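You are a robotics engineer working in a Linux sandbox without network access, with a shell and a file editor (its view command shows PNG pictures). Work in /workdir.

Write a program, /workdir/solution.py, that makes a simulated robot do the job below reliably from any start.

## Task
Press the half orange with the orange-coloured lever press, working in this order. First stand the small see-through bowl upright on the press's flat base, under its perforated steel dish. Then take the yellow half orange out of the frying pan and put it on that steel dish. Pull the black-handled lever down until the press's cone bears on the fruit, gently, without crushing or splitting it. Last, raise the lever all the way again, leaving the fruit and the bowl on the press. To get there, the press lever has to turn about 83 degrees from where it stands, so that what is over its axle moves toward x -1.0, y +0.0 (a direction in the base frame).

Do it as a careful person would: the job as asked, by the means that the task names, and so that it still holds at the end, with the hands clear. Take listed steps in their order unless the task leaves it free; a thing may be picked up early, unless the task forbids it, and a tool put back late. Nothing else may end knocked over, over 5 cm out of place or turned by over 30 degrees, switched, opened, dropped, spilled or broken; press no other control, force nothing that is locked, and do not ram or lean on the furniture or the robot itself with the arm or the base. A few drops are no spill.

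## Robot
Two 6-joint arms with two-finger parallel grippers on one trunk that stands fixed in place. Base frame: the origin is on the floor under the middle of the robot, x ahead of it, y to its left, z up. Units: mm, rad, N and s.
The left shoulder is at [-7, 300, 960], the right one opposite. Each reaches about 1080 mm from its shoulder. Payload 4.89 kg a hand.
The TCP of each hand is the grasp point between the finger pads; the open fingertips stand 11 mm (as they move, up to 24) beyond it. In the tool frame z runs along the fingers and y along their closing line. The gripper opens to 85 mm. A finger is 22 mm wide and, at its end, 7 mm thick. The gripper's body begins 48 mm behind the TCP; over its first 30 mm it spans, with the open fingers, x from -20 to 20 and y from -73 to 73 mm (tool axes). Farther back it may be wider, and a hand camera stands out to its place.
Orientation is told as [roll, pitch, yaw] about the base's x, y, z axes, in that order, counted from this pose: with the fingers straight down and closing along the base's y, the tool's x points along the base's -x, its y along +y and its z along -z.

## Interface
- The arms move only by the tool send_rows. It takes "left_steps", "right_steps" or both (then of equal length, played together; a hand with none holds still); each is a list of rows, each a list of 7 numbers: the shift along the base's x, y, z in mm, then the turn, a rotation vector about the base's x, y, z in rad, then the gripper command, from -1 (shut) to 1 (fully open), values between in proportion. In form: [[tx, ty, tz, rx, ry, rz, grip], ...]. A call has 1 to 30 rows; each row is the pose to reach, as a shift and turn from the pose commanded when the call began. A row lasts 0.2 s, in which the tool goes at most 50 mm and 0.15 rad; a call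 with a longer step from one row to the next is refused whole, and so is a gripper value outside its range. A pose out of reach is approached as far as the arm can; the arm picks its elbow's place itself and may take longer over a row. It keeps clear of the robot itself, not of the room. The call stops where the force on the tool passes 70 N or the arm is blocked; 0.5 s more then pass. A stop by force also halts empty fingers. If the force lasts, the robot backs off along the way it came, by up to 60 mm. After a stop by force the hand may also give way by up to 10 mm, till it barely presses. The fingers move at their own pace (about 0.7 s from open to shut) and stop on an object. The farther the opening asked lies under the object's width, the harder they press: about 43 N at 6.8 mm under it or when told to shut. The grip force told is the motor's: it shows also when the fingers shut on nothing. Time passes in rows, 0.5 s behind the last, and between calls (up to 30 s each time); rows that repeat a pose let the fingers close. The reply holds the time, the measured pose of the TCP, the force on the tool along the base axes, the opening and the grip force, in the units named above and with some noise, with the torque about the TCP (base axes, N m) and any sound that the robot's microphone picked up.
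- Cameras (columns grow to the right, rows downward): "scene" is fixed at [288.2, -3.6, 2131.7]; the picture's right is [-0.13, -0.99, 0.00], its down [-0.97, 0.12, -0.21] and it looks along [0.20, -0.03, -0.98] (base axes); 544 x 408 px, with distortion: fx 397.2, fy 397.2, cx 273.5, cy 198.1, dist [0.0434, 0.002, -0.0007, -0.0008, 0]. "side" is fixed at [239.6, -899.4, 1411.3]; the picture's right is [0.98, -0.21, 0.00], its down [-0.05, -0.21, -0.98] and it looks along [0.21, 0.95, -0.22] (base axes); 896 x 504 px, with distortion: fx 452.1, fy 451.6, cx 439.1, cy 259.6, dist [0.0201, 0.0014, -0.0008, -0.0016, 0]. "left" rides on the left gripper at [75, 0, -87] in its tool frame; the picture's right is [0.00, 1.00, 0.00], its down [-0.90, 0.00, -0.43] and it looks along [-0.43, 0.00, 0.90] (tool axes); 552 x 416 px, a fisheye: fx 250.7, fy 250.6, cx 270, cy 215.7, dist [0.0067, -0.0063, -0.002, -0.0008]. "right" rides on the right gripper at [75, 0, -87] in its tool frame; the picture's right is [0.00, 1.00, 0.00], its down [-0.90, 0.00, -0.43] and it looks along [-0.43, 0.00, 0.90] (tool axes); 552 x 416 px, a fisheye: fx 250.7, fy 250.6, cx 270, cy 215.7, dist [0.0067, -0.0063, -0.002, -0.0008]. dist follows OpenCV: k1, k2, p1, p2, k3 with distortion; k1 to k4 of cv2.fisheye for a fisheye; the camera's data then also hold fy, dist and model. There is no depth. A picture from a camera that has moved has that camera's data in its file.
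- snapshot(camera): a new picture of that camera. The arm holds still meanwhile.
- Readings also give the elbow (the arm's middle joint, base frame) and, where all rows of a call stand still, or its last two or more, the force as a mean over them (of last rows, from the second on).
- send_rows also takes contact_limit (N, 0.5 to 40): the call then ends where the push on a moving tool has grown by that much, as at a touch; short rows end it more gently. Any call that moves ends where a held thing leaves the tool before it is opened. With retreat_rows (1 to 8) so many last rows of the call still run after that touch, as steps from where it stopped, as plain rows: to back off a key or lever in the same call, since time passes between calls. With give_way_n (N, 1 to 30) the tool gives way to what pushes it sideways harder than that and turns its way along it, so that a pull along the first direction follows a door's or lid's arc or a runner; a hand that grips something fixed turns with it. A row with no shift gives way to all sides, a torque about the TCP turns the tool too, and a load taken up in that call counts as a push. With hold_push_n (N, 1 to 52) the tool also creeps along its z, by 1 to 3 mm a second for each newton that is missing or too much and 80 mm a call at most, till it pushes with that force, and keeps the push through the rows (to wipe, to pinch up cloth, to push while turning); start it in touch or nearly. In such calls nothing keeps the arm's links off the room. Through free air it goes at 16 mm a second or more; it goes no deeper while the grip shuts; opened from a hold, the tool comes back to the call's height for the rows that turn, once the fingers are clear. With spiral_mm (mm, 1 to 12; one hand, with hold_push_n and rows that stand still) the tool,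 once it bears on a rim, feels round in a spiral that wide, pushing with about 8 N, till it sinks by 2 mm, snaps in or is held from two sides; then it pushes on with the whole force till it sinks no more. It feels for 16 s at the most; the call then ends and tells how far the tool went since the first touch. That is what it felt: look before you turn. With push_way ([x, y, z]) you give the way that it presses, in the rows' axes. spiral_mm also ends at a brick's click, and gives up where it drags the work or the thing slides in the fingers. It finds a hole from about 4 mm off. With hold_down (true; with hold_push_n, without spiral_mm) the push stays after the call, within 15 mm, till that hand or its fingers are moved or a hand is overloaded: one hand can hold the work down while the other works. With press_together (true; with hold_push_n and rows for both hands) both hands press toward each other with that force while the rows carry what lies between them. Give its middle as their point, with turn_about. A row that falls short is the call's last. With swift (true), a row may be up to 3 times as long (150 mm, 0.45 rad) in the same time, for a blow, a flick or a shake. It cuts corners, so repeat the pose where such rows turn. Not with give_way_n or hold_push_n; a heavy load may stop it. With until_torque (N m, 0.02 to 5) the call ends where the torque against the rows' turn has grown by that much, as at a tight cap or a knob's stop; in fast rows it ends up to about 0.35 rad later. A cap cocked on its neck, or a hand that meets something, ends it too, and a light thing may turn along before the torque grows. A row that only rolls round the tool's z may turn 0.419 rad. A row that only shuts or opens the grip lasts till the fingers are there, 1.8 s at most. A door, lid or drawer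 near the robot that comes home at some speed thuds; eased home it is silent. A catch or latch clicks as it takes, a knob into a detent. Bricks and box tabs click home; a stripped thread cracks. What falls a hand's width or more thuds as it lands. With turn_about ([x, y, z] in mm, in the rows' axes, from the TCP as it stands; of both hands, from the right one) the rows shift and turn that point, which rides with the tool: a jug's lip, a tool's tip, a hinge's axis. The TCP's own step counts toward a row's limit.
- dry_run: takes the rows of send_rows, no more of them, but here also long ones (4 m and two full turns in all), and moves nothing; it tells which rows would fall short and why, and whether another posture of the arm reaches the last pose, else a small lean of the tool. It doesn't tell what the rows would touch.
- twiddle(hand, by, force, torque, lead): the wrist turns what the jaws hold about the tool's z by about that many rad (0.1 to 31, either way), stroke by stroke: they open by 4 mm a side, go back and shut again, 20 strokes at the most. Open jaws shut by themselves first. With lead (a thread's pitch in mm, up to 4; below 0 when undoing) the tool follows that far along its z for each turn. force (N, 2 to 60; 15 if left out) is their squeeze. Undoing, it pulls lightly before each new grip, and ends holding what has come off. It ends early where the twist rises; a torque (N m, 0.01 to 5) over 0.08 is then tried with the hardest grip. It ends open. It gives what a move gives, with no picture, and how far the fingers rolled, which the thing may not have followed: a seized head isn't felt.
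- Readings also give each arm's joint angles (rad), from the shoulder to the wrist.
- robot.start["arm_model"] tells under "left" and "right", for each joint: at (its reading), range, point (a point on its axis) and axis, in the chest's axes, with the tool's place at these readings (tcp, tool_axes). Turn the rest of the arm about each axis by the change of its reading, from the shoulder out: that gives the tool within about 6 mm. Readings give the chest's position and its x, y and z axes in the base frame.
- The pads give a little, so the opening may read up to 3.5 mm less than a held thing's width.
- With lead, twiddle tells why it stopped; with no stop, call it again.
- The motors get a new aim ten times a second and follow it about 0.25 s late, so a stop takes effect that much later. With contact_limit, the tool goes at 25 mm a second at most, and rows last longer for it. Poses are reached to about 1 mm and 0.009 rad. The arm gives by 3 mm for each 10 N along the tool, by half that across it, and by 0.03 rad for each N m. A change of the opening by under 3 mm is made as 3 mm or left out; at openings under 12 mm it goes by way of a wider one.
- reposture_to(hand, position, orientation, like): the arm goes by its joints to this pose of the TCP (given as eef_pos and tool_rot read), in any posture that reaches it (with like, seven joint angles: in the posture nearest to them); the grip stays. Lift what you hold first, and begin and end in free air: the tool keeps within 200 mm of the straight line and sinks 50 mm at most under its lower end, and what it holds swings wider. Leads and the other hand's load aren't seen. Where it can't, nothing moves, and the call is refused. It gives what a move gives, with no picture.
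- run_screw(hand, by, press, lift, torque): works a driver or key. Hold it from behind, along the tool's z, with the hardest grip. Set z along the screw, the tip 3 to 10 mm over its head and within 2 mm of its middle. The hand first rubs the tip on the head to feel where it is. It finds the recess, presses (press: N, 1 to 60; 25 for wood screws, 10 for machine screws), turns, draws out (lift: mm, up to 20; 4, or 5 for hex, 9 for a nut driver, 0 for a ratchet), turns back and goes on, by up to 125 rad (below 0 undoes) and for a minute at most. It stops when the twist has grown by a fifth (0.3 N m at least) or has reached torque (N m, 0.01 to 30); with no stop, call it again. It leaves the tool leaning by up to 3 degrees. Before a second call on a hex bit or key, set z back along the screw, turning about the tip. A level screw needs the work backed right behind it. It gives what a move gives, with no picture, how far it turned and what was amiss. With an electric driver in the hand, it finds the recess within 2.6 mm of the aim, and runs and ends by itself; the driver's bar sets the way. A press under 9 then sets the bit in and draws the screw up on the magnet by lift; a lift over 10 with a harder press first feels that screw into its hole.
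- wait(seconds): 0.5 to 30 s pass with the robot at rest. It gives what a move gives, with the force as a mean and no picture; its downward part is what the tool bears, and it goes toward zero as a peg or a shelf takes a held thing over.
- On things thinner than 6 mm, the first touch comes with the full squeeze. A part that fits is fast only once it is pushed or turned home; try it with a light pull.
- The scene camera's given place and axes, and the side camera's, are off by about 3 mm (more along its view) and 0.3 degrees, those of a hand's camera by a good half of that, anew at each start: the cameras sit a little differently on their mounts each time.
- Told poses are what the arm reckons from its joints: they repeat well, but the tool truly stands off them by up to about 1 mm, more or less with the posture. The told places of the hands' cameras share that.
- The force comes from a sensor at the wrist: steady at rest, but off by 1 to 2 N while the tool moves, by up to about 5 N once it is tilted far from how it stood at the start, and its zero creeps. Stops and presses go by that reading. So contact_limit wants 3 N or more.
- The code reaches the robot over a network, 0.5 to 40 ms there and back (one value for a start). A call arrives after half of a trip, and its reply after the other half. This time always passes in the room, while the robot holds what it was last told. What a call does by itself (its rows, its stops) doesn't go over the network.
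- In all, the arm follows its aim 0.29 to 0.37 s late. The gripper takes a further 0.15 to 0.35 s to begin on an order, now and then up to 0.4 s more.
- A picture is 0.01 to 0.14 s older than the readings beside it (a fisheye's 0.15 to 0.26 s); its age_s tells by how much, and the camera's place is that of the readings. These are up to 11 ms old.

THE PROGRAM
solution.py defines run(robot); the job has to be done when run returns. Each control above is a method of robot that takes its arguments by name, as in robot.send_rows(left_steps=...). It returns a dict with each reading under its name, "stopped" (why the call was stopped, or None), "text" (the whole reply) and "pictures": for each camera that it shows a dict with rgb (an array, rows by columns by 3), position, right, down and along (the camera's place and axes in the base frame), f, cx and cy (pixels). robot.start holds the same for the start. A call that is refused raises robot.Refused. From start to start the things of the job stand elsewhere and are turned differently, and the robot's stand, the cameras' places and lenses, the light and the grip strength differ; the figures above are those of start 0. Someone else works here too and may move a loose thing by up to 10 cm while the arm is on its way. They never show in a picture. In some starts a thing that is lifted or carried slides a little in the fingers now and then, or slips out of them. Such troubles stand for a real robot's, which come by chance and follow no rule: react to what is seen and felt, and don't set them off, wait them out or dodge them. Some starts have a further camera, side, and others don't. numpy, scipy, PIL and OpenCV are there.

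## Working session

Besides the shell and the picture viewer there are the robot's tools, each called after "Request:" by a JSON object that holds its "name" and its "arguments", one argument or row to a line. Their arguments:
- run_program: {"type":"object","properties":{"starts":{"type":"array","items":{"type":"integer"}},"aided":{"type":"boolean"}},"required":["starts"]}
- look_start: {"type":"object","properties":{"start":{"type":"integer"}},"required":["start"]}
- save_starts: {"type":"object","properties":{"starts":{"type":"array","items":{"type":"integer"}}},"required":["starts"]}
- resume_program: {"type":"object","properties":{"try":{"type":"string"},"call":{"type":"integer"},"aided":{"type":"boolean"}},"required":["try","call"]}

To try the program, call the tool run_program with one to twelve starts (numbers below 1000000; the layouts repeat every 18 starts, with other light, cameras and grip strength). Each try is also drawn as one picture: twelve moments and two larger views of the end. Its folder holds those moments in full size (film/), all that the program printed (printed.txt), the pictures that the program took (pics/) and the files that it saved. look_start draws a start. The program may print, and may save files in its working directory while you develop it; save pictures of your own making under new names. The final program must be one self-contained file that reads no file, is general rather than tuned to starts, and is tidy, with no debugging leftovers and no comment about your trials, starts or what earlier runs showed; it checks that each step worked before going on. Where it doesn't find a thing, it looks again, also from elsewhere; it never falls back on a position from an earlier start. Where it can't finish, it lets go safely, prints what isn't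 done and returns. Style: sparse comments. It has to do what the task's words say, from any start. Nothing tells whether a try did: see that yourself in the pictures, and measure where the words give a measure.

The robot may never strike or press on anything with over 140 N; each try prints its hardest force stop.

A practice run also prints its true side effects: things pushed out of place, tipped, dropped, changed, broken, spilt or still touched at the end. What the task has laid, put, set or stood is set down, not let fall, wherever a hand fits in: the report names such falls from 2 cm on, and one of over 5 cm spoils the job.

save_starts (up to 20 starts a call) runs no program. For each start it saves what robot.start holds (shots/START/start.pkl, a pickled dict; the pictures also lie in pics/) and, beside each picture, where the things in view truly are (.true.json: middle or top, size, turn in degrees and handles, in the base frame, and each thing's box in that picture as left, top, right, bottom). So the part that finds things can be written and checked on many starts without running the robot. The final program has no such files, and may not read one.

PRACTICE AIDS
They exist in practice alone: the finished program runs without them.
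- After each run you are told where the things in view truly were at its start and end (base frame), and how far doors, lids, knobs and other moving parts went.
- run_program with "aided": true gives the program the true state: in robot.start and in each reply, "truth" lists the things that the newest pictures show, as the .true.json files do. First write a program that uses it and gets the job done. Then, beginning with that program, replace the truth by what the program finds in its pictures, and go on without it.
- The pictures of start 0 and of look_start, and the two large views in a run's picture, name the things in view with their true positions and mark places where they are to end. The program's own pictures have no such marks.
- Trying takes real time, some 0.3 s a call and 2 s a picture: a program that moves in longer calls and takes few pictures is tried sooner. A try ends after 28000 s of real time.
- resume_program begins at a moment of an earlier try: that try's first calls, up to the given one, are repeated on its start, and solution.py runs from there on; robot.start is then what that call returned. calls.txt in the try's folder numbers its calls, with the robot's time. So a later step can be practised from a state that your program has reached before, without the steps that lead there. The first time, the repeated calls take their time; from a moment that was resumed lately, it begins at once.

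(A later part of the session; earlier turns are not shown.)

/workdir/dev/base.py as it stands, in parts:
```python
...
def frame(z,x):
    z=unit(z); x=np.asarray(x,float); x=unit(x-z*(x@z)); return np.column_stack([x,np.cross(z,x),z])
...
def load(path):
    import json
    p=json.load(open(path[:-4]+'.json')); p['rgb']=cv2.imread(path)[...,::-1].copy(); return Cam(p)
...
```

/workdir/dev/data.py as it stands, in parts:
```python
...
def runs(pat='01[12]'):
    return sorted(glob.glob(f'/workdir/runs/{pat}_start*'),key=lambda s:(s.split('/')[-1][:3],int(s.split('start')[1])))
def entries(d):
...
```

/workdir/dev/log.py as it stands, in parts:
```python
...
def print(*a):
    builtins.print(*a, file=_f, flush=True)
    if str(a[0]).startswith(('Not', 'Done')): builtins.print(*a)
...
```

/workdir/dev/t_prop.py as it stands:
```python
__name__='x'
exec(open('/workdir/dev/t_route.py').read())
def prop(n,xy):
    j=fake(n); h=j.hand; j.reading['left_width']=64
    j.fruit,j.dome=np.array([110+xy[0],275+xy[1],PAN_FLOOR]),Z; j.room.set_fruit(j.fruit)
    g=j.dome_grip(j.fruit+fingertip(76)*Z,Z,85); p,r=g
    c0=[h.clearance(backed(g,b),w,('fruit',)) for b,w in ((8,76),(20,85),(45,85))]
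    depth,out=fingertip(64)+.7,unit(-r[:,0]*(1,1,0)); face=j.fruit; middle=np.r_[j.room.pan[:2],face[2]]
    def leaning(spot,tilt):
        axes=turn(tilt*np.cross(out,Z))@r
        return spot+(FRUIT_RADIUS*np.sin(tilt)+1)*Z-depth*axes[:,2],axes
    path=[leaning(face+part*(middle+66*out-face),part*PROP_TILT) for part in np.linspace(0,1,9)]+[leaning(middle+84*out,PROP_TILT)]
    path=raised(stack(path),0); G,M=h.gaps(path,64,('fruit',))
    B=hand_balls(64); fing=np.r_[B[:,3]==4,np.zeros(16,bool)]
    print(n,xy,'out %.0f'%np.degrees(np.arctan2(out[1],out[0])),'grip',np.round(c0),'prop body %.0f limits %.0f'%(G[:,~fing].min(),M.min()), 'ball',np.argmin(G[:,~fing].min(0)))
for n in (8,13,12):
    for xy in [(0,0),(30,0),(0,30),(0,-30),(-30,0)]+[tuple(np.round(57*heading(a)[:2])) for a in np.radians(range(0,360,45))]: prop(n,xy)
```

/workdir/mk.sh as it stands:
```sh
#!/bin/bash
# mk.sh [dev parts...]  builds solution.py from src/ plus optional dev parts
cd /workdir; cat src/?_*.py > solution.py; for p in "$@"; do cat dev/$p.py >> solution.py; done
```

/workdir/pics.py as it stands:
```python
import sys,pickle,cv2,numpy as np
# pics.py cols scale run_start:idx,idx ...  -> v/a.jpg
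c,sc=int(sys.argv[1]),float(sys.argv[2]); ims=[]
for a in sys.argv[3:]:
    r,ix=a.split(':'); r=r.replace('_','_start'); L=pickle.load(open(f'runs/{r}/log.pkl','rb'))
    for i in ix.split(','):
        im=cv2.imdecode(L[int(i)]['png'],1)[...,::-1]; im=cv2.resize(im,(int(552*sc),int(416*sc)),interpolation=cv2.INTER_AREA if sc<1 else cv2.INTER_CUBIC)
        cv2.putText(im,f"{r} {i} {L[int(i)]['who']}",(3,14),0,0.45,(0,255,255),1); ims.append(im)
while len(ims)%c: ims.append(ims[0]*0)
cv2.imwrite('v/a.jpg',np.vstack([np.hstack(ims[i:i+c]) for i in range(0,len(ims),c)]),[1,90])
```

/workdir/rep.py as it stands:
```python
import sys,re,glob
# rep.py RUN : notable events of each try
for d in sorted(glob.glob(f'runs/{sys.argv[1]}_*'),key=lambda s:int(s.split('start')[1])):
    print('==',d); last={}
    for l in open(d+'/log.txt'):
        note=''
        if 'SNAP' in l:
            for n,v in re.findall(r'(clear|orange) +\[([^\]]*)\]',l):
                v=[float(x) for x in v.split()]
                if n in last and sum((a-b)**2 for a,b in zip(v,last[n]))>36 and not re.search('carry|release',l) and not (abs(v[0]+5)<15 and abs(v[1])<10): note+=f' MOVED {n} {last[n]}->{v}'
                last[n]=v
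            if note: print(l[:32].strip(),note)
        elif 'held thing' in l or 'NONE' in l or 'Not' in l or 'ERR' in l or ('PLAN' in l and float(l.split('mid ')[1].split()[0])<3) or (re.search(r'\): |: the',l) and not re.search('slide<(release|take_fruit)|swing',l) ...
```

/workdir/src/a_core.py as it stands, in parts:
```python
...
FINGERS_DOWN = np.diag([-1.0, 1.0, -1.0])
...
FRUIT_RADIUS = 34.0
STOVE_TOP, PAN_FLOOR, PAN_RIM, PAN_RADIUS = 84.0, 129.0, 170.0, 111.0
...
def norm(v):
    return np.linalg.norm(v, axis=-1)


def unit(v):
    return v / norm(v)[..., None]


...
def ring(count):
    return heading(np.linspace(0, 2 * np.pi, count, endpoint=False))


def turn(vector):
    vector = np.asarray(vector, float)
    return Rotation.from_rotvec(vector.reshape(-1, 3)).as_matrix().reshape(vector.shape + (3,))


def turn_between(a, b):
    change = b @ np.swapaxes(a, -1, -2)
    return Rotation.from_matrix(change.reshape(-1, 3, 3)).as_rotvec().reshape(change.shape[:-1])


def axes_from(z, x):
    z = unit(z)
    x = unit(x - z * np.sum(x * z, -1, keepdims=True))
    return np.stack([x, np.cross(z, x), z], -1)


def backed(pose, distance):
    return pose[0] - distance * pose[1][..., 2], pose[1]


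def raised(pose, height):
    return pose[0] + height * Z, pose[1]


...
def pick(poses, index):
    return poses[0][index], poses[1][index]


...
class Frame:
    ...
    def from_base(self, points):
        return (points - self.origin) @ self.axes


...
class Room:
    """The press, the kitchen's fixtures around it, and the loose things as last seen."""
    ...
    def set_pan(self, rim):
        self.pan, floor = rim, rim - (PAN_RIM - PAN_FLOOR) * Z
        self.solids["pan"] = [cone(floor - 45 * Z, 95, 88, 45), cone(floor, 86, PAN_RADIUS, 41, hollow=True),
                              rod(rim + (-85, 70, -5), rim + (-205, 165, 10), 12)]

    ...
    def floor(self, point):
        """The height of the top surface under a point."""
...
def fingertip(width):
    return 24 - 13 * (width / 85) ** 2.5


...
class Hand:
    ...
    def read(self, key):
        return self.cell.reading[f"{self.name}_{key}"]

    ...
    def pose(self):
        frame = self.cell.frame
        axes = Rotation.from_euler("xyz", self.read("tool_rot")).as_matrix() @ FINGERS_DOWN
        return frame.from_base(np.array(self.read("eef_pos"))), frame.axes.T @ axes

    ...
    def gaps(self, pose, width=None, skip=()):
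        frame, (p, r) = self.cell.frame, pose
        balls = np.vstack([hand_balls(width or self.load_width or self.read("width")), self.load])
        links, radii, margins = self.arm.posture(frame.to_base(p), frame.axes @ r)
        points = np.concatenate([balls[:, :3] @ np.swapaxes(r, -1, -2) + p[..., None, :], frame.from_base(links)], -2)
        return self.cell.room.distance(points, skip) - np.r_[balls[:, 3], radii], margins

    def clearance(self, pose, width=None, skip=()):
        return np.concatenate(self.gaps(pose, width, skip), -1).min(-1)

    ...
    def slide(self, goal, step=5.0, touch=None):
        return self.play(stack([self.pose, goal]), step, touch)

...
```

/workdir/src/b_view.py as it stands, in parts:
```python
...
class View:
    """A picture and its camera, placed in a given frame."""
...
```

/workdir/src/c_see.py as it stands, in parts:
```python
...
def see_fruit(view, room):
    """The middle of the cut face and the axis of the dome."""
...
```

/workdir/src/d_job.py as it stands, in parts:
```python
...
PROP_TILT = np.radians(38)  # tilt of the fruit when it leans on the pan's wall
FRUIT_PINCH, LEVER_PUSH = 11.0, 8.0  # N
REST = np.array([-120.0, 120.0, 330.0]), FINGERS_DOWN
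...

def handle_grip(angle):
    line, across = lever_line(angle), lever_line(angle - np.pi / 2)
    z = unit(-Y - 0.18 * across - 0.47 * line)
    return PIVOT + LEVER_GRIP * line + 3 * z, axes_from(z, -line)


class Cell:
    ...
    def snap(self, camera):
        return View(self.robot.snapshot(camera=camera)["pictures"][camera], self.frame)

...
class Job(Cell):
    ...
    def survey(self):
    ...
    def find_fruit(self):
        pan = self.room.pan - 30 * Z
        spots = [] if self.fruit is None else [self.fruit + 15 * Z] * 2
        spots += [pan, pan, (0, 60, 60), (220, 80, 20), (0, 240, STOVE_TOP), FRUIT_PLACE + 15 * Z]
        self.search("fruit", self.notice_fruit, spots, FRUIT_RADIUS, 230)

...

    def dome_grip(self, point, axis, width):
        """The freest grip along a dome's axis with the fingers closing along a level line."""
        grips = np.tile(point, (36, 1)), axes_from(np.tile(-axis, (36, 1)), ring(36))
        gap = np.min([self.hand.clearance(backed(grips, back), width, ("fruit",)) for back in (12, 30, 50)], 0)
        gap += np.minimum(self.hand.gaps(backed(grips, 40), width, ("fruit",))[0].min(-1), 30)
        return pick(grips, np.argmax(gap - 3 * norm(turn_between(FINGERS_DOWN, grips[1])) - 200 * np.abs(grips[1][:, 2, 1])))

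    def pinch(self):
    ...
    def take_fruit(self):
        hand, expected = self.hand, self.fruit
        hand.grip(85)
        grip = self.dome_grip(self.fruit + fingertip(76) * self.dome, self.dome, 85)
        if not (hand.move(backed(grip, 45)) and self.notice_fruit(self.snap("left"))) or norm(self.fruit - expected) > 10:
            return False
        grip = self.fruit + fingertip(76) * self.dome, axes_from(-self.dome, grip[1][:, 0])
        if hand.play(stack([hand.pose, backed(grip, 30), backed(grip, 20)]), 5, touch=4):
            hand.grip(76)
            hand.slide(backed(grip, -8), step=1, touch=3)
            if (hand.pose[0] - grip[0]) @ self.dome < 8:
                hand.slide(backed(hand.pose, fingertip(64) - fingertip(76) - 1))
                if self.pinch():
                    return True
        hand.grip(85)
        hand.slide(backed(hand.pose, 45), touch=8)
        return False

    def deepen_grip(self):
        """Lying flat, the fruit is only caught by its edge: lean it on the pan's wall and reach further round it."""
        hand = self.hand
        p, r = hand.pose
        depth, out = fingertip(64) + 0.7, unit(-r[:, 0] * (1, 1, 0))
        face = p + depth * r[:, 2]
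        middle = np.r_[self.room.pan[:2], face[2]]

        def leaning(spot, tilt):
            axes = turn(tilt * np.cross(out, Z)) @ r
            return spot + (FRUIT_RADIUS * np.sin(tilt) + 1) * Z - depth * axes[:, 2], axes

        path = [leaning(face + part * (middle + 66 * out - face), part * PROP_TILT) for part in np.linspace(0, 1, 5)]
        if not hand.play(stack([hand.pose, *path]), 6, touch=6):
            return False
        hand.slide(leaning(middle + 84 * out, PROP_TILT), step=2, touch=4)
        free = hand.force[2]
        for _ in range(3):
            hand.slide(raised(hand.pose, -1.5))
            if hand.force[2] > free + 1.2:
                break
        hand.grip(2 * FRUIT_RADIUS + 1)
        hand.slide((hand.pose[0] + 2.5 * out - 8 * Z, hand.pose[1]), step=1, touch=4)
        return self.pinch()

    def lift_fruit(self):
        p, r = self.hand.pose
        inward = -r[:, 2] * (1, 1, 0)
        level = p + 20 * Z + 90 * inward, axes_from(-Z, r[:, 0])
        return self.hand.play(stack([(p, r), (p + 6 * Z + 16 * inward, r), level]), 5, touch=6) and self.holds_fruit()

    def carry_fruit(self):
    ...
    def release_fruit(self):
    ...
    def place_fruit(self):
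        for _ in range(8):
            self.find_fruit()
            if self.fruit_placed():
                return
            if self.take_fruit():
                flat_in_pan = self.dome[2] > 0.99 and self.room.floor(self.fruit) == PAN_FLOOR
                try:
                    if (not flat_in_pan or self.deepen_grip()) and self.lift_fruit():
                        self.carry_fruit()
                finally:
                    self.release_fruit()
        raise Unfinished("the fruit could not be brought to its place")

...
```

```bash
cd /workdir && python - <<'EOF'
s=open('src/d_job.py').read()
def rep(a,b):
    global s
    assert s.count(a)==1,(s.count(a),a)
    s=s.replace(a,b)
rep('''    def dome_grip(self, point, axis, width):
        """The freest grip along a dome's axis with the fingers closing along a level line."""
        grips = np.tile(point, (36, 1)), axes_from(np.tile(-axis, (36, 1)), ring(36))
        gap = np.min([self.hand.clearance(backed(grips, back), width, ("fruit",)) for back in (12, 30, 50)], 0)
        gap += np.minimum(self.hand.gaps(backed(grips, 40), width, ("fruit",))[0].min(-1), 30)
        return pick(grips, np.argmax(gap - 3 * norm(turn_between(FINGERS_DOWN, grips[1])) - 200 * np.abs(grips[1][:, 2, 1])))
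''','''    def flat_in_pan(self):
        return self.dome[2] > 0.99 and self.room.floor(self.fruit) == PAN_FLOOR

    def dome_grip(self, point, axis, width, propping=False):
        """The freest grip along a dome's axis with the fingers closing along a level line."""
        hand, axes = self.hand, axes_from(np.tile(-axis, (36, 1)), ring(36))
        grips = np.tile(point, (36, 1)), axes
        score = np.min([hand.clearance(backed(grips, back), width, ("fruit",)) for back in (12, 30, 50)], 0)
        score += np.minimum(hand.gaps(backed(grips, 40), width, ("fruit",))[0].min(-1), 30)
        if propping:
            middle = np.r_[self.room.pan[:2], PAN_FLOOR]
            gap = np.min([hand.clearance(on_edge(middle - reach * ring(36), axes, PROP_TILT), 64, ("fruit",))
                          for reach in (45, 66)], 0)
            score += 3 * np.minimum(gap, 14)
        return pick(grips, np.argmax(score - 3 * norm(turn_between(FINGERS_DOWN, axes)) - 200 * np.abs(axes[:, 2, 1])))
''')
rep("self.dome, self.dome, 85)","self.dome, self.dome, 85, self.flat_in_pan())")
rep('''        depth, out = fingertip(64) + 0.7, unit(-r[:, 0] * (1, 1, 0))
        face = p + depth * r[:, 2]
        middle = np.r_[self.room.pan[:2], face[2]]

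        def leaning(spot, tilt):
            axes = turn(tilt * np.cross(out, Z)) @ r
            return spot + (FRUIT_RADIUS * np.sin(tilt) + 1) * Z - depth * axes[:, 2], axes

        path = [leaning(face + part * (middle + 66 * out - face), part * PROP_TILT) for part in np.linspace(0, 1, 5)]
''','''        face, out = p + EDGE_GRIP * r[:, 2], unit(-r[:, 0] * (1, 1, 0))
        middle = np.r_[self.room.pan[:2], face[2]]
        path = [on_edge(face + part * (middle + 66 * out - face), r, part * PROP_TILT) for part in np.linspace(0, 1, 5)]
''')
rep("hand.slide(leaning(middle + 84 * out, PROP_TILT)","hand.slide(on_edge(middle + 84 * out, r, PROP_TILT)")
rep('''                flat_in_pan = self.dome[2] > 0.99 and self.room.floor(self.fruit) == PAN_FLOOR
''','')
rep("if (not flat_in_pan or","if (not self.flat_in_pan() or")
rep('''def handle_grip(angle):''','''def on_edge(spot, axes, tilt):
    """Tips a grip from above so that the fruit stands over a spot with its low edge just off the floor."""
    axes = turn(tilt * unit(np.cross(Z, axes[..., 0]))) @ axes
    return backed((spot + (FRUIT_RADIUS * np.sin(tilt) + 1) * Z, axes), EDGE_GRIP)


def handle_grip(angle):''')
rep('''FRUIT_PINCH, LEVER_PUSH''','''EDGE_GRIP = fingertip(64) + 0.7  # from the TCP to the cut face of a fruit that was pinched lying flat
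FRUIT_PINCH, LEVER_PUSH''')
open('src/d_job.py','w').write(s)
s=open('dev/t_prop.py').read()
s=s.replace("Z,Z,85)","Z,Z,85,True)").replace("""    def leaning(spot,tilt):
        axes=turn(tilt*np.cross(out,Z))@r
        return spot+(FRUIT_RADIUS*np.sin(tilt)+1)*Z-depth*axes[:,2],axes
""","""    def leaning(spot,tilt):
        axes=turn(tilt*np.cross(out,Z))@r
        assert np.allclose(axes,on_edge(spot,r,tilt)[1])
        return on_edge(spot,r,tilt)
""").replace("print(n,xy,","print(n,np.array(xy),")
open('dev/t_prop.py','w').write(s)
EOF
python dev/t_prop.py | tail -26
```

```text
13 [0 0] out -0 grip [ 8. 23. 48.] prop body 27 limits 149 ball 19
13 [30  0] out -0 grip [ 8. 23. 44.] prop body 27 limits 124 ball 19
13 [ 0 30] out 50 grip [ 8. 20. 33.] prop body 24 limits 139 ball 24
13 [  0 -30] out 50 grip [ 8. 20. 33.] prop body 24 limits 136 ball 13
13 [-30   0] out -0 grip [ 8. 23. 40.] prop body 24 limits 173 ball 19
13 [57.  0.] out -0 grip [ 8. 14. 27.] prop body 18 limits 101 ball 9
13 [40. 40.] out 40 grip [ 6. 12. 25.] prop body 16 limits 130 ball 24
13 [ 0. 57.] out -90 grip [ 8. 14. 26.] prop body 17 limits 133 ball 47
13 [-40.  40.] out 130 grip [ 6. 12. 25.] prop body 16 limits 45 ball 24
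13 [-57.   0.] out -0 grip [ 8. 14. 19.] prop body 11 limits 195 ball 28
13 [-40. -40.] out 40 grip [ 6. 12. 25.] prop body 16 limits 150 ball 13
13 [ -0. -57.] out -90 grip [ 8. 14. 27.] prop body 17 limits 125 ball 47
13 [ 40. -40.] out 130 grip [ 6. 12. 25.] prop body 16 limits 45 ball 13
12 [0 0] out -0 grip [ 8. 23. 48.] prop body 27 limits 168 ball 19
12 [30  0] out -0 grip [ 8. 23. 44.] prop body 27 limits 144 ball 19
12 [ 0 30] out 50 grip [ 8. 20. 33.] prop body 24 limits 135 ball 24
12 [  0 -30] out 50 grip [ 8. 20. 33.] prop body 24 limits 135 ball 13
12 [-30   0] out -0 grip [ 8. 23. 40.] prop body 24 limits 191 ball 19
12 [57.  0.] out -0 grip [ 8. 14. 27.] prop body 18 limits 122 ball 9
12 [40. 40.] out 40 grip [ 6. 12. 25.] prop body 16 limits 144 ball 24
12 [ 0. 57.] out 90 grip [ 8. 14. 26.] prop body 18 limits 114 ball 9
12 [-40.  40.] out 130 grip [ 6. 12. 25.] prop body 16 limits 58 ball 24
12 [-57.   0.] out -0 grip [ 8. 14. 19.] prop body 11 limits 211 ball 28
12 [-40. -40.] out 40 grip [ 6. 12. 25.] prop body 16 limits 144 ball 13
12 [ -0. -57.] out 90 grip [ 8. 14. 27.] prop body 18 limits 114 ball 13
12 [ 40. -40.] out 130 grip [ 6. 12. 25.] prop body 16 limits 58 ball 13
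```

```bash
cd /workdir && cat > dev/e5.py <<'EOF'
def run(robot):
    j = Job(robot); j.survey(); h = j.hand
    def state(t):
        j.snap('left'); T = _T(j.robot.shot); o = T['orange half']; c = j.frame.from_base(np.array(o['centre'])); p, r = h.pose
        pan = j.frame.from_base(np.array(T['frying pan']['centre']))[:2] if 'frying pan' in T else None
        print('STATE', t, 'tilt', o['tilt'], 'at', c, 'tool', (c - p) @ r, 'pan', pan, 'F', h.force, h.read('width'), h.read('gripper_force'))
    first = robot.start['pictures']['scene']['position'][0] > 280
    spots = [(0, 54), (-38, 38), (-54, 0), (38, -38), (0, -54), (-38, -38)]
    i = 0
    for _ in range(10):
        j.find_fruit()
        if not j.take_fruit(): state('not taken'); continue
        print('STATE =====', np.degrees(np.arctan2(*-h.pose[1][1::-1, 0]))); state('pinched')
        ok = not j.flat_in_pan() or j.deepen_grip(); state('deep %s' % ok)
        if ok and j.lift_fruit():
            if i == len(spots):
                j.carry_fruit(); j.release_fruit(); state('end'); break
            spot = j.room.pan + (*spots[i], 0); i += 1
            g = j.dome_grip(spot - 27 * Z, Z, 85)
            h.slide(raised(h.pose, 25)); h.slide(raised(g, 55), step=14); h.slide(raised(g, 22))
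        j.release_fruit()
EOF
./mk.sh log e5
```

```text
(no output)
```

Request:
{"name": "run_program", "arguments": {
  "starts": [12,13],
  "aided": true
}}

```text
start 12: the program ran to its end; ended at 367 s after 177 calls; force stops 0; side effects: none; picture: runs/023_start12/film.png
truly, at the start (base frame, mm): clear bowl middle [805.0, -122.0, 883.0], turned 0.0 degrees; press foot top [535.0, -210.0, 874.0], turned -90.0 degrees; orange half middle [650.0, 65.0, 1005.0], turned 0.0 degrees; press dish top [540.0, -210.0, 1032.0], turned -90.0 degrees; press lever middle [627.0, -210.0, 1221.0], turned to 95.0 degrees (shut 0.0, open 95.0); glass pot lid middle [655.0, 492.0, 1123.0], turned 0.0 degrees; frying pan middle [592.0, 112.0, 1016.0], turned 141.0 degrees; black pot middle [655.0, 492.0, 1044.0], turned 55.0 degrees; right stove knob middle [475.0, 105.0, 911.0], turned to 0.0 degrees (shut 0.0, open 160.0); ginger root middle [663.0, -339.0, 1574.0], turned 60.0 degrees; left stove knob middle [475.0, 540.0, 911.0], turned to 0.0 degrees (shut 0.0, open 160.0); big red cooker switch middle [874.0, 395.0, 1416.0], turned to 0.0 degrees (shut 0.0, open 22.0); steel plate middle [700.0, -350.0, 1570.0], turned 0.0 degrees; small red socket switch middle [874.0, 437.0, 1432.0], turned to 0.0 degrees (shut 0.0, open 22.0); yellow-rimmed sieve middle [700.0, -384.0, 1610.0], turned -90.0 degrees
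truly, at the end (base frame, mm): clear bowl middle [805.0, -122.0, 883.0], turned 0.0 degrees; press foot top [535.0, -210.0, 874.0], turned -90.0 degrees; orange half middle [698.0, 26.0, 1005.0], turned -68.0 degrees; press dish top [540.0, -210.0, 1032.0], turned -90.0 degrees; press lever middle [627.0, -210.0, 1221.0], turned to 95.0 degrees (shut 0.0, open 95.0); frying pan middle [605.0, 114.0, 1016.0], turned 142.0 degrees; citrus press middle [555.0, -210.0, 976.0], turned -90.0 degrees; right stove knob middle [475.0, 105.0, 911.0], turned to 0.0 degrees (shut 0.0, open 160.0); salt bowl lid middle [822.0, -245.0, 939.0], turned 0.0 degrees; salt bowl middle [822.0, -245.0, 891.0], turned 0.0 degrees
truly, parts that move: press lever turns from 0 (shut) to 95 (open) degrees: 95 at the start, 95 to 95 on the way, 95 at the end; right stove knob turns from 0 (shut) to 160 (open) degrees: 0 at the start, 0 to 0 on the way, 0 at the end; left stove knob turns from 0 (shut) to 160 (open) degrees: 0 at the start, 0 to 0 on the way, 0 at the end; big red cooker switch turns from 0 (shut) to 22 (open) degrees: 0 at the start, 0 to 0 on the way, 0 at the end; small red socket switch turns from 0 (shut) to 22 (open) degrees: 0 at the start, 0 to 0 on the way, 0 at the end

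start 13: the program ran to its end; ended at 340 s after 170 calls; force stops 0; side effects: none; picture: runs/023_start13/film.png
truly, at the start (base frame, mm): clear bowl middle [855.0, -72.0, 883.0], turned 0.0 degrees; press foot top [585.0, -160.0, 874.0], turned -90.0 degrees; orange half middle [700.0, 115.0, 1005.0], turned 0.0 degrees; press dish top [590.0, -160.0, 1032.0], turned -90.0 degrees; press lever middle [677.0, -160.0, 1221.0], turned to 95.0 degrees (shut 0.0, open 95.0); ginger root middle [713.0, -289.0, 1574.0], turned 60.0 degrees
truly, at the end (base frame, mm): clear bowl middle [855.0, -72.0, 883.0], turned 0.0 degrees; press foot top [585.0, -160.0, 874.0], turned -90.0 degrees; orange half middle [744.0, 75.0, 1005.0], turned -49.0 degrees; press dish top [590.0, -160.0, 1032.0], turned -90.0 degrees; press lever middle [677.0, -160.0, 1221.0], turned to 95.0 degrees (shut 0.0, open 95.0); frying pan middle [649.0, 163.0, 1016.0], turned 141.0 degrees; right stove knob middle [525.0, 155.0, 911.0], turned to 0.0 degrees (shut 0.0, open 160.0); citrus press middle [605.0, -160.0, 976.0], turned -90.0 degrees; salt bowl lid middle [872.0, -195.0, 939.0], turned 0.0 degrees; salt bowl middle [872.0, -195.0, 891.0], turned 0.0 degrees
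truly, parts that move: press lever turns from 0 (shut) to 95 (open) degrees: 95 at the start, 95 to 95 on the way, 95 at the end; right stove knob turns from 0 (shut) to 160 (open) degrees: 0 at the start, 0 to 0 on the way, 0 at the end; left stove knob turns from 0 (shut) to 160 (open) degrees: 0 at the start, 0 to 0 on the way, 0 at the end
```

```bash
cd /workdir && for s in 12 13; do echo == $s; grep -E "STATE" runs/023_start$s/log.txt | cut -c7-170; done; python rep.py 023 | grep -v MOVED
```

```text
== 12
===== -0.012695243972244115
pinched tilt 0 at [110.8 274.9 144.5] tool [-0.4 -1.2  2.4] pan [ 52.9 320. ] F [0.2 0.5 2.7] 64.4 11.0
deep True tilt 34 at [185.8 275.7 161.5] tool [-4.7 -0.2 -3. ] pan [ 57.9 319. ] F [ 0.  -1.5  1.4] 64.8 11.6
===== 99.9684400063564
pinched tilt 0 at [108.9 323.9 144.5] tool [-0.1 -0.2  2.2] pan [ 58.9 319. ] F [0.5 0.  2.8] 64.4 11.5
deep False tilt 1 at [106.9 327.9 146.5] tool [-0.8 -0.1 11. ] pan [ 58.9 319. ] F [ 0.2 -0.  -0.3] 62.5 3.4
===== 99.9684400063564
pinched tilt 0 at [105.9 326.9 144.5] tool [0.2 0.  2.3] pan [ 60.9 320. ] F [-0.3  0.   2.5] 64.4 11.1
deep False tilt 0 at [105.9 329.9 144.5] tool [ 2.4  0.2 14.7] pan [ 59.9 321. ] F [0.5 0.7 0.9] 61.6 1.1
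===== 110.45356765725046
pinched tilt 0 at [105.9 329.9 144.5] tool [-1.2  0.5  2.3] pan [ 60.9 321. ] F [0.3 0.1 2.8] 64.1 10.7
deep True tilt 36 at [ 92.  343.  161.5] tool [-3.6  0.5 -5.7] pan [ 59.9 322. ] F [ 0.8 -0.1  2.9] 64.8 9.5
===== 139.78900676794865
pinched tilt 0 at [ 83.9 309.  144.5] tool [-0.4  1.   2.4] pan [ 61.9 324. ] F [-0.1 -0.3  2.3] 64.1 9.7
deep True tilt 37 at [ 62.9 323.  161.5] tool [-4.   0.2 -5.6] pan [ 60.9 324. ] F [1.  1.  1.9] 64.4 10.8
===== 0.3883752126193321
pinched tilt 0 at [ 69.8 274.  144.5] tool [-0.5 -0.8  2.5] pan [ 60.9 324. ] F [ 0.  -0.7  3.2] 64.1 10.2
deep True tilt 32 at [193.8 277.7 160.5] tool [-5.2 -0.6 -5.2] pan [ 65.9 324. ] F [-0.5 -2.1  1.7] 64.4 10.3
not taken tilt 0 at [158.7 235.8 144.5] tool [ 1.8  0.6 44. ] pan [ 65.9 324. ] F [ 0.2 -0.2  0.6] 85.1 0.0
not taken tilt 0 at [158.7 235.8 144.5] tool [-0.   0.2 43.1] pan [ 65.9 324. ] F [-0.2 -0.3  0.7] 85.1 0.0
not taken tilt 0 at [158.7 235.8 144.5] tool [-0.4  0.1 43.7] pan [ 65.9 324. ] F [ 0.2 -0.4  0.5] 85.1 0.2
not taken tilt 0 at [158.7 235.8 144.5] tool [-0.6  0.9 43.5] pan [ 65.9 324. ] F [ 0.4 -0.6  0.4] 85.1 0.0
== 13
===== 0.17094543966413792
pinched tilt 0 at [110.3 275.5 145.6] tool [-0.8 -0.2  1. ] pan [ 52.3 321.5] F [-0.2 -0.3  1.6] 64.5 10.9
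deep True tilt 33 at [182.3 275.5 161.6] tool [-5.2 -0.5 -7.6] pan [ 54.3 320.5] F [-0.6  0.4  2.2] 65.1 10.5
===== 99.8083060129143
pinched tilt 0 at [107.3 326.5 145.6] tool [-0.4  0.2  1. ] pan [ 56.3 320.5] F [-0.5 -0.1  1.6] 64.5 9.3
deep True tilt 37 at [ 99.3 345.5 162.6] tool [-4.3  0.2 -7.1] pan [ 56.3 321.5] F [-0.5 -0.5  1.4] 64.5 10.2
===== 140.31642212866348
pinched tilt 0 at [ 76.3 305.5 145.6] tool [-1.4  0.1  1.4] pan [ 57.3 322.5] F [-1.3 -0.2  2.4] 63.6 12.0
deep True tilt 38 at [ 57.3 321.5 163.6] tool [-5.2 -0.6 -6.5] pan [ 56.3 322.5] F [-0.3  0.   1.4] 63.9 10.8
===== 0.11364966015105554
pinched tilt 0 at [ 62.3 273.5 145.6] tool [-0.  -0.4  1.2] pan [ 56.3 322.5] F [-0.8 -0.2  3.1] 63.9 9.8
deep True tilt 34 at [187.3 276.5 161.6] tool [-6.  -0.1 -6.9] pan [ 59.3 322.5] F [-1.4  0.2  1. ] 63.9 10.7
not taken tilt 0 at [154.3 234.5 145.6] tool [ 1.4  0.1 42.4] pan [ 59.3 322.5] F [-1.3  0.7  0.2] 85.2 0.0
not taken tilt 0 at [154.3 234.5 145.6] tool [-0.1 -1.5 43.1] pan [ 59.3 322.5] F [-1.1  0.   0.1] 85.2 0.1
not taken tilt 0 at [154.3 234.5 145.6] tool [-1.6 -1.6 42.7] pan [ 59.3 322.5] F [-0.6  0.1  0.2] 85.2 0.0
not taken tilt 0 at [154.3 234.5 145.6] tool [-0.5 -2.1 42.4] pan [ 59.3 322.5] F [-0.8  0.5  0.8] 85.2 0.1
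not taken tilt 0 at [154.3 234.5 145.6] tool [-0.6 -0.8 42.3] pan [ 59.3 322.5] F [-1.2  0.2  0.3] 85.2 0.1
not taken tilt 0 at [154.3 234.5 145.6] tool [-0.7 -1.2 42.3] pan [ 59.3 322.5] F [-0.5  0.6  0.4] 85.2 0.1
== runs/023_start12
 104 l deepen_grip 24 [107.5 323.6 156.6] w 62.5 3.4 F [ 0.2 -0.  -0.3] ): the held thing left the tool; the comma
 134 l deepen_grip 24 [106.7 326.2 158.9] w 61.6 1.1 F [0.5 0.7 0.9] ): the held thing left the tool; the comma
== runs/023_start13
```

```bash
cd /workdir && awk '/not taken/{c++} c==1' runs/023_start13/log.txt | cut -c1-160 | head -30; python - <<'EOF'
import pickle
L=pickle.load(open('/workdir/runs/023_start13/log.pkl','rb')); print([(i,l['who']) for i,l in enumerate(L)][-20:])
EOF
```

```text
STATE not taken tilt 0 at [154.3 234.5 145.6] tool [ 1.4  0.1 42.4] pan [ 59.3 322.5] F [-1.3  0.7  0.2] 85.2 0.0
  PLAN [122.2 272.7 282.9] 28.5 mid 43.6 len 115 top 283 0.0s
 311 l follow<move<look_at 5 [122.6 272.2 283.2] w 85.2 0.1 F [-1.1 -0.6 -0.1] 
  SNAP 21 left find_fruit clear  [265.3  87.5  23.6] t0 orange [154.3 234.5 145.6] t0 95.0
  SEE pan [118. 274. 170.] 0.7s
  SEE fruit (array([153.9, 233.1, 129. ]), array([0., 0., 1.])) 0.2s
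 313 l grip<take_fruit 3 [122.7 272.3 283.1] w 85.2 0.1 F [-0.7 -0.3  0. ] 
  PLAN [153.9 233.1 188.2] 28.2 mid 47.4 len 115 top 283 0.0s
 314 l follow<move<take_fruit 5 [153.4 233.5 188.7] w 85.2 0.1 F [-1.1  0.   0.1] 
  SNAP 22 left take_fruit clear  [265.3  87.5  23.6] t0 orange [154.3 234.5 145.6] t0 95.0
  SEE pan [118. 274. 170.] 0.7s
  SEE fruit None 0.2s
  SNAP 23 left state clear  [265.3  87.5  23.6] t0 orange [154.3 234.5 145.6] t0 95.0
[(16, 'state'), (17, 'state'), (18, 'find_fruit'), (19, 'take_fruit'), (20, 'state'), (21, 'find_fruit'), (22, 'take_fruit'), (23, 'state'), (24, 'find_fruit'), (25, 'take_fruit'), (26, 'state'), (27, 'find_fruit'), (28, 'take_fruit'), (29, 'state'), (30, 'find_fruit'), (31, 'take_fruit'), (32, 'state'), (33, 'find_fruit'), (34, 'take_fruit'), (35, 'state')]
```

```bash
cd /workdir && python pics.py 2 1.0 023_13:21,22 && cat dev/data.py | tail -8
```

```text
    a=np.arange(-half,half,step); P=np.stack(np.meshgrid(a,-a,[0.]),-1)[:,:,0]+c; uv=v.project(P).astype(np.float32)
    return cv2.remap(v.rgb if img is None else img,uv[...,0],uv[...,1],cv2.INTER_CUBIC)
def sheet(ims,c,out='/workdir/v/a.jpg'):
    ims=list(ims)
    while len(ims)%c: ims.append(ims[0]*0)
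    cv2.imwrite(out,np.vstack([np.hstack(ims[i:i+c]) for i in range(0,len(ims),c)])[...,::-1],[1,92])
def label(im,t):
    im=np.ascontiguousarray(im); cv2.putText(im,t,(2,12),0,0.4,(255,255,0),1); return im
```

View /workdir/v/a.jpg

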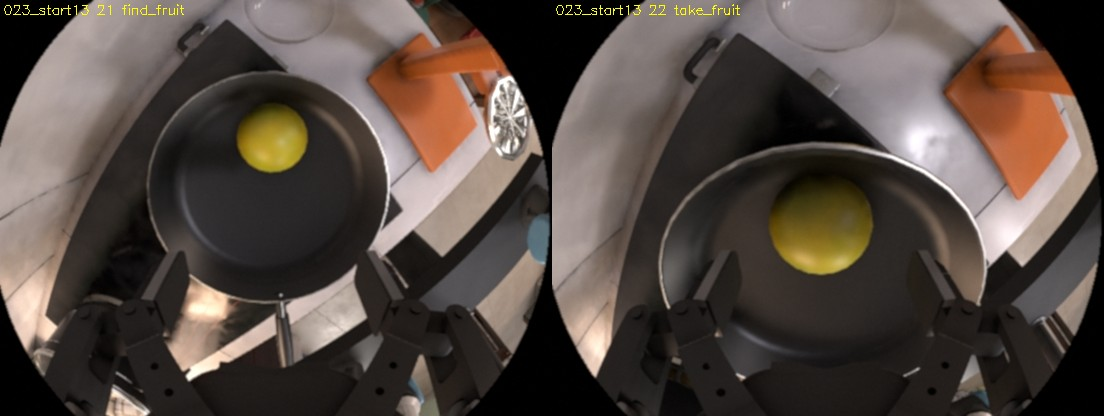

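```bash
cd /workdir && sed -n 12,20p dev/data.py; ls dev; cat > dev/t_fruit2.py <<'EOF'
exec(open('/workdir/dev/data.py').read())
import itertools
E=[l for d in runs('0[12]*') if os.path.exists(d+'/log.pkl') for l in entries(d) if l['camera']=='left' and 'orange half' in l['truth'] and l['who'] in('find_fruit','take_fruit','survey')]
print(len(E)); 
for l in E: l.pop('png',None); l.pop('view'); 
pickle.dump(E,open('/workdir/v/fruit_set.pkl','wb'))
EOF
python dev/t_fruit2.py; ls -la v/fruit_set.pkl
```

```text
        l['bowl']=b and fr.from_base(np.array(b['centre'])+23.5*Z); l['btilt']=b and b['tilt']
        l['fruit']=o and fr.from_base(np.array([*o['centre'][:2],o['foot_top_z'][0]])); l['ftilt']=o and o['tilt']; out.append(l)
    return out
def start_pics(d):
    out=[]
    for f in sorted(glob.glob(d+'/pics/000_*.png')):
        p=json.load(open(f[:-4]+'.json')); p['rgb']=cv2.imread(f)[...,::-1].copy(); p['name']=f[:-4].split('_')[-1]; out.append(p)
    return out
def room0():
base.py
bowl_data.py
data.py
e1.py
e2.py
e3.py
e4.py
e5.py
ex1.py
ex2.py
ex3.py
ex4.py
kin.py
log.py
old_job.py
s1.py
s2.py
s3.py
s4.py
s5.py
stub.py
t_plan.py
t_plan2.py
t_prop.py
t_route.py
world.py
323
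-rw-r--r-- 1 agent agent 223439868 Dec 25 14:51 v/fruit_set.pkl
```

```bash
cd /workdir && cat > dev/t_fruit3.py <<'EOF'
exec(open('/workdir/dev/data.py').read())
E=pickle.load(open('/workdir/v/fruit_set.pkl','rb'))
def y0(view):
    red, green, blue = np.moveaxis(view.rgb, -1, 0)
    return (green - blue - np.abs(red - green)).clip(0)
def y1(view): return np.sqrt(y0(view)+0.02)
def y2(view): return y0(view)/(view.rgb[...,1]+0.15)
def y3(view): return np.log(y0(view)+0.08)*.3
for name in sys.argv[1:]:
    yellow=globals()[name]; errs=[]; miss=[]; bad=[]
    for l in E:
        v=View(l['picture'],l['true_frame']); r=Room(); T=l['truth']
        pan=l['true_frame'].from_base(np.array(T['frying pan']['centre']))+(58,-47,0) if 'frying pan' in T else np.array([110,275,0.])
        r.set_pan(np.r_[pan[:2],170]); s=see_fruit(v,r)
        if s is None: miss.append(l['tag']); continue
        if l['ftilt']<3:
            e=s[0]-l['fruit']
            if norm(e)>6 or s[1][2]<.99: bad.append((l['tag'],e))
            else: errs.append(e[:2])
        elif abs(np.degrees(np.arccos(s[1][2]))-l['ftilt'])>8: bad.append((l['tag'],'tilt',l['ftilt'],np.degrees(np.arccos(s[1][2])).round()))
    print(name,'mean',np.mean(errs,0),'sd',np.std(errs,0).round(2).tolist(),'max',np.abs(errs).max(0),'miss',len(miss),miss,'bad',bad,flush=True)
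EOF
python dev/t_fruit3.py y0 y2 & python dev/t_fruit3.py y1 y3; wait
```

```text
y0 mean [-0.7  0.1] sd [1.11, 1.16] max [4.4 4.1] miss 41 ['010_0:1', '011_1:1', '011_2:1', '011_3:1', '011_4:1', '011_5:1', '011_6:1', '012_7:1', '012_8:1', '012_9:1', '012_10:1', '012_11:1', '012_11:10', '012_12:1', '012_13:1', '012_14:1', '012_15:1', '012_16:1', '012_17:1', '012_21:1', '013_8:1', '014_8:1', '015_8:1', '016_8:1', '022_24:6', '022_24:8', '022_24:10', '022_24:12', '022_24:14', '022_24:16', '022_24:18', '023_12:27', '023_12:30', '023_12:33', '023_12:36', '023_13:19', '023_13:22', '023_13:25', '023_13:28', '023_13:31', '023_13:34'] bad []
y1 mean [-0.9  0.1] sd [1.1, 1.16] max [4.6 4.1] miss 34 ['010_0:1', '011_1:1', '011_2:1', '011_2:10', '011_3:1', '011_4:1', '011_5:1', '011_6:1', '012_7:1', '012_8:1', '012_9:1', '012_10:1', '012_11:1', '012_11:10', '012_12:1', '012_13:1', '012_14:1', '012_15:1', '012_16:1', '012_17:1', '012_21:1', '013_8:1', '014_8:1', '015_8:1', '016_8:1', '022_24:10', '022_24:18', '023_12:33', '023_12:36', '023_13:19', '023_13:25', '023_13:28', '023_13:31', '023_13:34'] bad [('011_2:9', array([ 0.8, -2.5,  7.6])), ('012_8:15', 'tilt', 40, np.float64(48.0)), ('012_11:9', array([ 0.7, -1.4,  9.9])), ('019_13:15', 'tilt', 32, np.float64(46.0)), ('022_22:5', array([-1.2, -2.7,  8.1])), ('022_23:5', array([-1.1, -1.3,  8.2])), ('022_24:5', array([-0.1, -0.4, 12. ])), ('022_24:6', array([-1.2,  1.4,  7.5])), ('022_24:7', array([-1.2,  0.8, 12.2])), ('022_24:8', array([-1. ,  1.3,  7.9])), ('022_24:9', array([-0.9,  1. , 11. ])), ('022_24:11', array([-1. ,  1. , 12.1])), ('022_24:12', array([-1.8,  1.4,  8. ])), ('022_24:13', array([-1. ,  1.3, 11.4])), ('022_24:14', array([-1.1,  1.2,  7.6])), ('022_24:15', array([-0.8,  1.3, 11.8])), ('022_24:16', array([-1.1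,  1.3,  7.9])), ('022_24:17', array([-1.3,  1.2, 11.2]))]
y3 mean [-1.1  0.2] sd [1.1, 1.2] max [4.7 4.2] miss 41 ['010_0:1', '011_1:1', '011_2:1', '011_2:10', '011_3:1', '011_4:1', '011_5:1', '011_6:1', '012_7:1', '012_8:1', '012_9:1', '012_9:10', '012_10:1', '012_11:1', '012_11:10', '012_12:1', '012_12:10', '012_13:1', '012_14:1', '012_15:1', '012_16:1', '012_17:1', '012_21:1', '013_8:1', '014_8:1', '015_8:1', '016_8:1', '022_12:6', '022_24:18', '022_25:8', '022_26:6', '023_12:3', '023_12:7', '023_12:11', '023_12:15', '023_12:36', '023_13:19', '023_13:25', '023_13:28', '023_13:31', '023_13:34'] bad [('010_0:9', array([-1.4,  0.3,  7.9])), ('011_1:9', array([-0.3, -0.3,  8.1])), ('011_2:9', array([ 0.6, -2.5,  8.4])), ('011_4:9', array([-0. , -0.6,  7.4])), ('011_6:15', array([1.4, 0.4, 9.1])), ('011_6:20', array([-0.7, -1.6,  8.4])), ('011_6:25', array([ 0.3, -2. ,  8.6])), ('012_8:10', array([-2. ,  0.7,  8. ])), ('012_8:15', 'tilt', 40, np.float64(49.0)), ('012_9:9', array([-2.1,  0.2,  9.8])), ('012_10:9', array([-0.5,  0.1,  7.6])), ('012_11:9', array([ 0.7, -1.5, 10.7])), ('012_12:9', array([-1.1, -1.6,  9.4])), ('012_15:9', array([-0.5, -1.2,  9.4])), ('012_16:9', array([ 0.4, -1.6,  8.2])), ('012_17:9', array([-3.9, -1.6,  8.2])), ('012_21:16', array([0.3, 1. , 8.4])), ('014_8:2', array([-1.8, -0.7,  7.8])), ('015_8:2', array([-2.2, -0.6,  8.4])), ('016_8:2', array([-1.3, -0.3,  7.6])), ('017_8:5', array([-0.4, -0.7,  8.6])), ('018_0:19', array([-2.3,  0.8,  7.7])), ('018_0:28', array([-2.2, -0.1,  8. ])), ('019_0:6', array([-2.5, -0. ,  8.1])), ('019_13:15', 'tilt', 32, np.float64(48.0)), ('020_0:2', array([-2.1,  0.2,  7.5])), ('020_0:21', array([-1.9, -0.2,  7.7])), ('020_0:34', array([-2.3,  0.3,  7.6])), ('020_13:15', array([-2. ,  1.4,  8.6])), ('020_13:34',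 array([-1.9,  0.9,  8.2])), ('021_0:2', array([-2. ,  0.5,  7.4])), ('021_0:18', array([-2.1,  0.9,  8.4])), ('021_0:33', array([-2.1,  0.7,  7.4])), ('021_13:10', array([-1.6,  0.8,  8.1])), ('021_13:18', array([-2.6,  0.7,  9.3])), ('021_13:34', array([-1.9,  0.1,  8.3])), ('021_13:42', array([-1.7,  1.8,  8.9])), ('022_6:5', array([1. , 0.1, 8.5])), ('022_12:5', array([-1.6, -1.4,  9.3])), ('022_22:5', array([-1.3, -2.7,  8.9])), ('022_23:5', array([-1.3, -1.3,  9.3])), ('022_24:5', array([-0.3, -0.4, 13.2])), ('022_24:6', array([-1.4,  1.3,  7.9])), ('022_24:7', array([-1.3,  0.8, 13.5])), ('022_24:8', array([-1.2,  1.2,  8.3])), ('022_24:9', array([-1. ,  1. , 12.2])), ('022_24:10', array([-1.2,  1.2,  7.7])), ('022_24:11', array([-1.1,  1. , 13.4])), ('022_24:12', array([-2. ,  1.3,  8.4])), ('022_24:13', array([-1.1,  1.2, 12.7])), ('022_24:14', array([-1.3,  1.2,  8. ])), ('022_24:15', array([-0.9,  1.3, 13.1])), ('022_24:16', array([-1.3,  1.2,  8.3])), ('022_24:17', array([-1.4,  1.2, 12.6])), ('022_25:7', array([ 1. , -1.5,  8.6])), ('022_26:5', array([-2.2, -0.6,  9.6])), ('022_28:5', array([ 0.4, -1.8,  7.6])), ('023_12:2', array([-1.9,  0.5,  9. ])), ('023_12:6', array([0.5, 3. , 8.7])), ('023_12:10', array([-0.7, -2. ,  7.8])), ('023_12:14', array([-1. , -2.4,  8.5])), ('023_12:18', array([-1.3,  1.7,  8.8])), ('023_12:22', array([-1.7,  0.6,  8.4])), ('023_12:32', array([ 0.5, -0.8,  7.5])), ('023_13:14', array([-2. ,  0.6,  8.1]))]
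y2 mean [-1.6  0.5] sd [1.19, 1.31] max [4.9 4.5] miss 78 ['010_0:1', '010_0:10', '011_1:1', '011_1:10', '011_2:1', '011_2:10', '011_3:1', '011_4:1', '011_4:10', '011_5:1', '011_5:10', '011_6:1', '011_6:16', '011_6:26', '012_7:1', '012_8:1', '012_8:15', '012_8:22', '012_9:1', '012_9:10', '012_10:1', '012_10:10', '012_11:1', '012_12:1', '012_12:10', '012_13:1', '012_13:10', '012_14:1', '012_15:1', '012_15:10', '012_16:1', '012_16:10', '012_17:1', '012_21:1', '013_8:1', '014_8:1', '014_8:3', '015_8:1', '015_8:3', '016_8:1', '016_8:3', '017_0:6', '017_0:8', '017_8:1', '018_0:3', '018_0:20', '018_0:29', '018_0:36', '019_0:3', '019_0:7', '019_0:17', '019_13:3', '020_0:3', '020_0:22', '020_0:28', '021_0:11', '021_0:19', '021_0:34', '021_0:42', '021_13:11', '021_13:27', '022_6:6', '022_12:6', '022_22:6', '022_23:6', '022_25:8', '022_26:6', '023_12:3', '023_12:7', '023_12:11', '023_12:15', '023_12:19', '023_12:23', '023_13:19', '023_13:25', '023_13:28', '023_13:31', '023_13:34'] bad [('010_0:9', array([-2.2,  0.5, 10.8])), ('011_1:9', array([-0.6, -0.4, 11.3])), ('011_2:9', array([ 0.3, -2.6, 10.1])), ('011_3:9', array([ 0.8, -0.9,  9.4])), ('011_4:9', array([-0.4, -0.7,  9. ])), ('011_5:9', array([-0.7, -2.5,  9.5])), ('011_6:15', array([ 0.7,  0.5, 11.9])), ('011_6:20', array([-1.4, -1.3, 10.6])), ('011_6:25', array([ 0.1, -1.9, 10.7])), ('012_7:9', array([-0.3, -1.2,  8.9])), ('012_8:10', array([-2.1,  1. , 10.3])), ('012_9:9', array([-2.4,  0.1, 12.3])), ('012_10:9', array([-0.8,  0.1,  9.7])), ('012_11:9', array([ 0.4, -1.7, 14.2])), ('012_11:10', array([-4.9, -1.3,  8. ])), ('012_12:9', array([-1.7, -1.5, 12. ])), ('012_13:9', array([-2.3, -1.3, 10.2])), ('012_14:9', array([-1.6, -0.2,  8.2])), ('012_15:9', array([-1.1, -1.1, 11.9])), ('012_16:9', array([ 0.1, -1.7, 10.4])),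 ('012_17:9', array([-4.1, -1.6, 10. ])), ('012_21:16', array([-0.2,  1.2, 11.2])), ('014_8:2', array([-1.8, -0.6,  8.6])), ('015_8:2', array([-2.4, -0.6,  9.8])), ('016_8:2', array([-1.5, -0.3,  9. ])), ('017_0:5', array([-1.2, -0.1,  9.7])), ('017_0:7', array([-2.9,  0.5,  7.5])), ('017_8:5', array([-0.6, -0.8, 10.1])), ('018_0:2', array([-2.4,  0.7,  9.5])), ('018_0:19', array([-3.1,  1. , 10.6])), ('018_0:28', array([-2.6, -0. , 11.1])), ('019_0:2', array([-2.6,  0.5,  9.7])), ('019_0:6', array([-2.8,  0.1, 10.6])), ('019_0:10', array([-2.9,  0.1, 11. ])), ('019_0:13', array([-3.4,  1.9,  7.7])), ('019_0:16', array([-2.4,  1.2,  7.5])), ('019_0:20', array([-2.3,  0.6, 10.3])), ('019_13:2', array([-4.2,  0.6,  9.5])), ('019_13:6', array([-2. ,  1.3,  9.6])), ('019_13:15', 'tilt', 32, np.float64(52.0)), ('019_13:19', array([-2.1,  1.1, 11.1])), ('020_0:2', array([-2.3,  0.3, 10.2])), ('020_0:21', array([-2.7,  0.1, 10.6])), ('020_0:27', array([-3.7,  0.8,  9.2])), ('020_0:34', array([-3. ,  0.7, 11. ])), ('020_13:2', array([-3.9,  1.2,  9.7])), ('020_13:15', array([-2.4,  1.6, 11.2])), ('020_13:34', array([-2.2,  0.9, 10.9])), ('021_0:2', array([-2.3,  0.5,  9.9])), ('021_0:10', array([-2.3,  0.9,  9.8])), ('021_0:18', array([-2.6,  1.2, 11.5])), ('021_0:33', array([-2.8,  1. , 10.5])), ('021_0:41', array([-2.7, -0.3, 10.8])), ('021_13:2', array([-4. ,  1. ,  9.8])), ('021_13:10', array([-1.8,  1. , 10.2])), ('021_13:18', array([-3. ,  1. , 11.8])), ('021_13:26', array([-2.9, -1.1,  9.7])), ('021_13:34', array([-2.3,  0.1, 10.1])), ('021_13:42', array([-2.1,  2. , 11.4])), ('022_6:5', array([ 0.7,  0.1, 10.3])), ('022_7:5', array([-0.5, -1.3,  8.8])), ('022_12:5', array([-1.9, -1.6, 11.6])), ('022_21:5', array([-2.8, -0.7,  8.1])), ('022_22:5', array([-1.5, -2.9, 11.1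])), ('022_23:5', array([-1.5, -1.4, 11.4])), ('022_24:5', array([-0.5, -0.6, 14.4])), ('022_24:6', array([-1.8,  1.2,  8.9])), ('022_24:7', array([-1.5,  0.6, 14.9])), ('022_24:8', array([-1.6,  1.1,  9.3])), ('022_24:9', array([-1.3,  0.9, 13.6])), ('022_24:10', array([-1.6,  1. ,  8.7])), ('022_24:11', array([-1.3,  0.8, 15. ])), ('022_24:12', array([-2.5,  1.2,  9.5])), ('022_24:13', array([-1.3,  1.1, 14.1])), ('022_24:14', array([-1.8,  1.1,  9.2])), ('022_24:15', array([-1.1,  1.2, 14.4])), ('022_24:16', array([-1.7,  1.2,  9.4])), ('022_24:17', array([-1.6,  1.1, 14. ])), ('022_24:18', array([-1.3,  1.2,  8.3])), ('022_25:7', array([ 0.6, -1.5, 11.3])), ('022_25:10', array([-6. ,  0.8,  0. ])), ('022_26:5', array([-2.5, -0.6, 11.8])), ('022_27:5', array([-0.3, -0.5,  8.4])), ('022_28:5', array([ 0.1, -1.8,  8.4])), ('022_29:5', array([ 0.6, -1.7,  7.7])), ('023_12:2', array([-2.3,  0.5, 11.7])), ('023_12:6', array([ 0.4,  3.5, 11.4])), ('023_12:10', array([-0.8, -2.2, 10.2])), ('023_12:14', array([-0.9, -2.6, 11.3])), ('023_12:18', array([-1.6,  2. , 12.3])), ('023_12:22', array([-2. ,  0.6, 12.3])), ('023_12:26', array([-2.2,  3.6,  8.7])), ('023_12:29', array([ 0.2, -0.7,  8.1])), ('023_12:32', array([ 0.3, -0.8,  8.5])), ('023_12:35', array([ 0.5, -1. ,  7.9])), ('023_13:2', array([-4.3,  0.9, 10. ])), ('023_13:10', array([-1.2,  2. , 10.6])), ('023_13:14', array([-2.4,  0.7, 10.9]))]
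```

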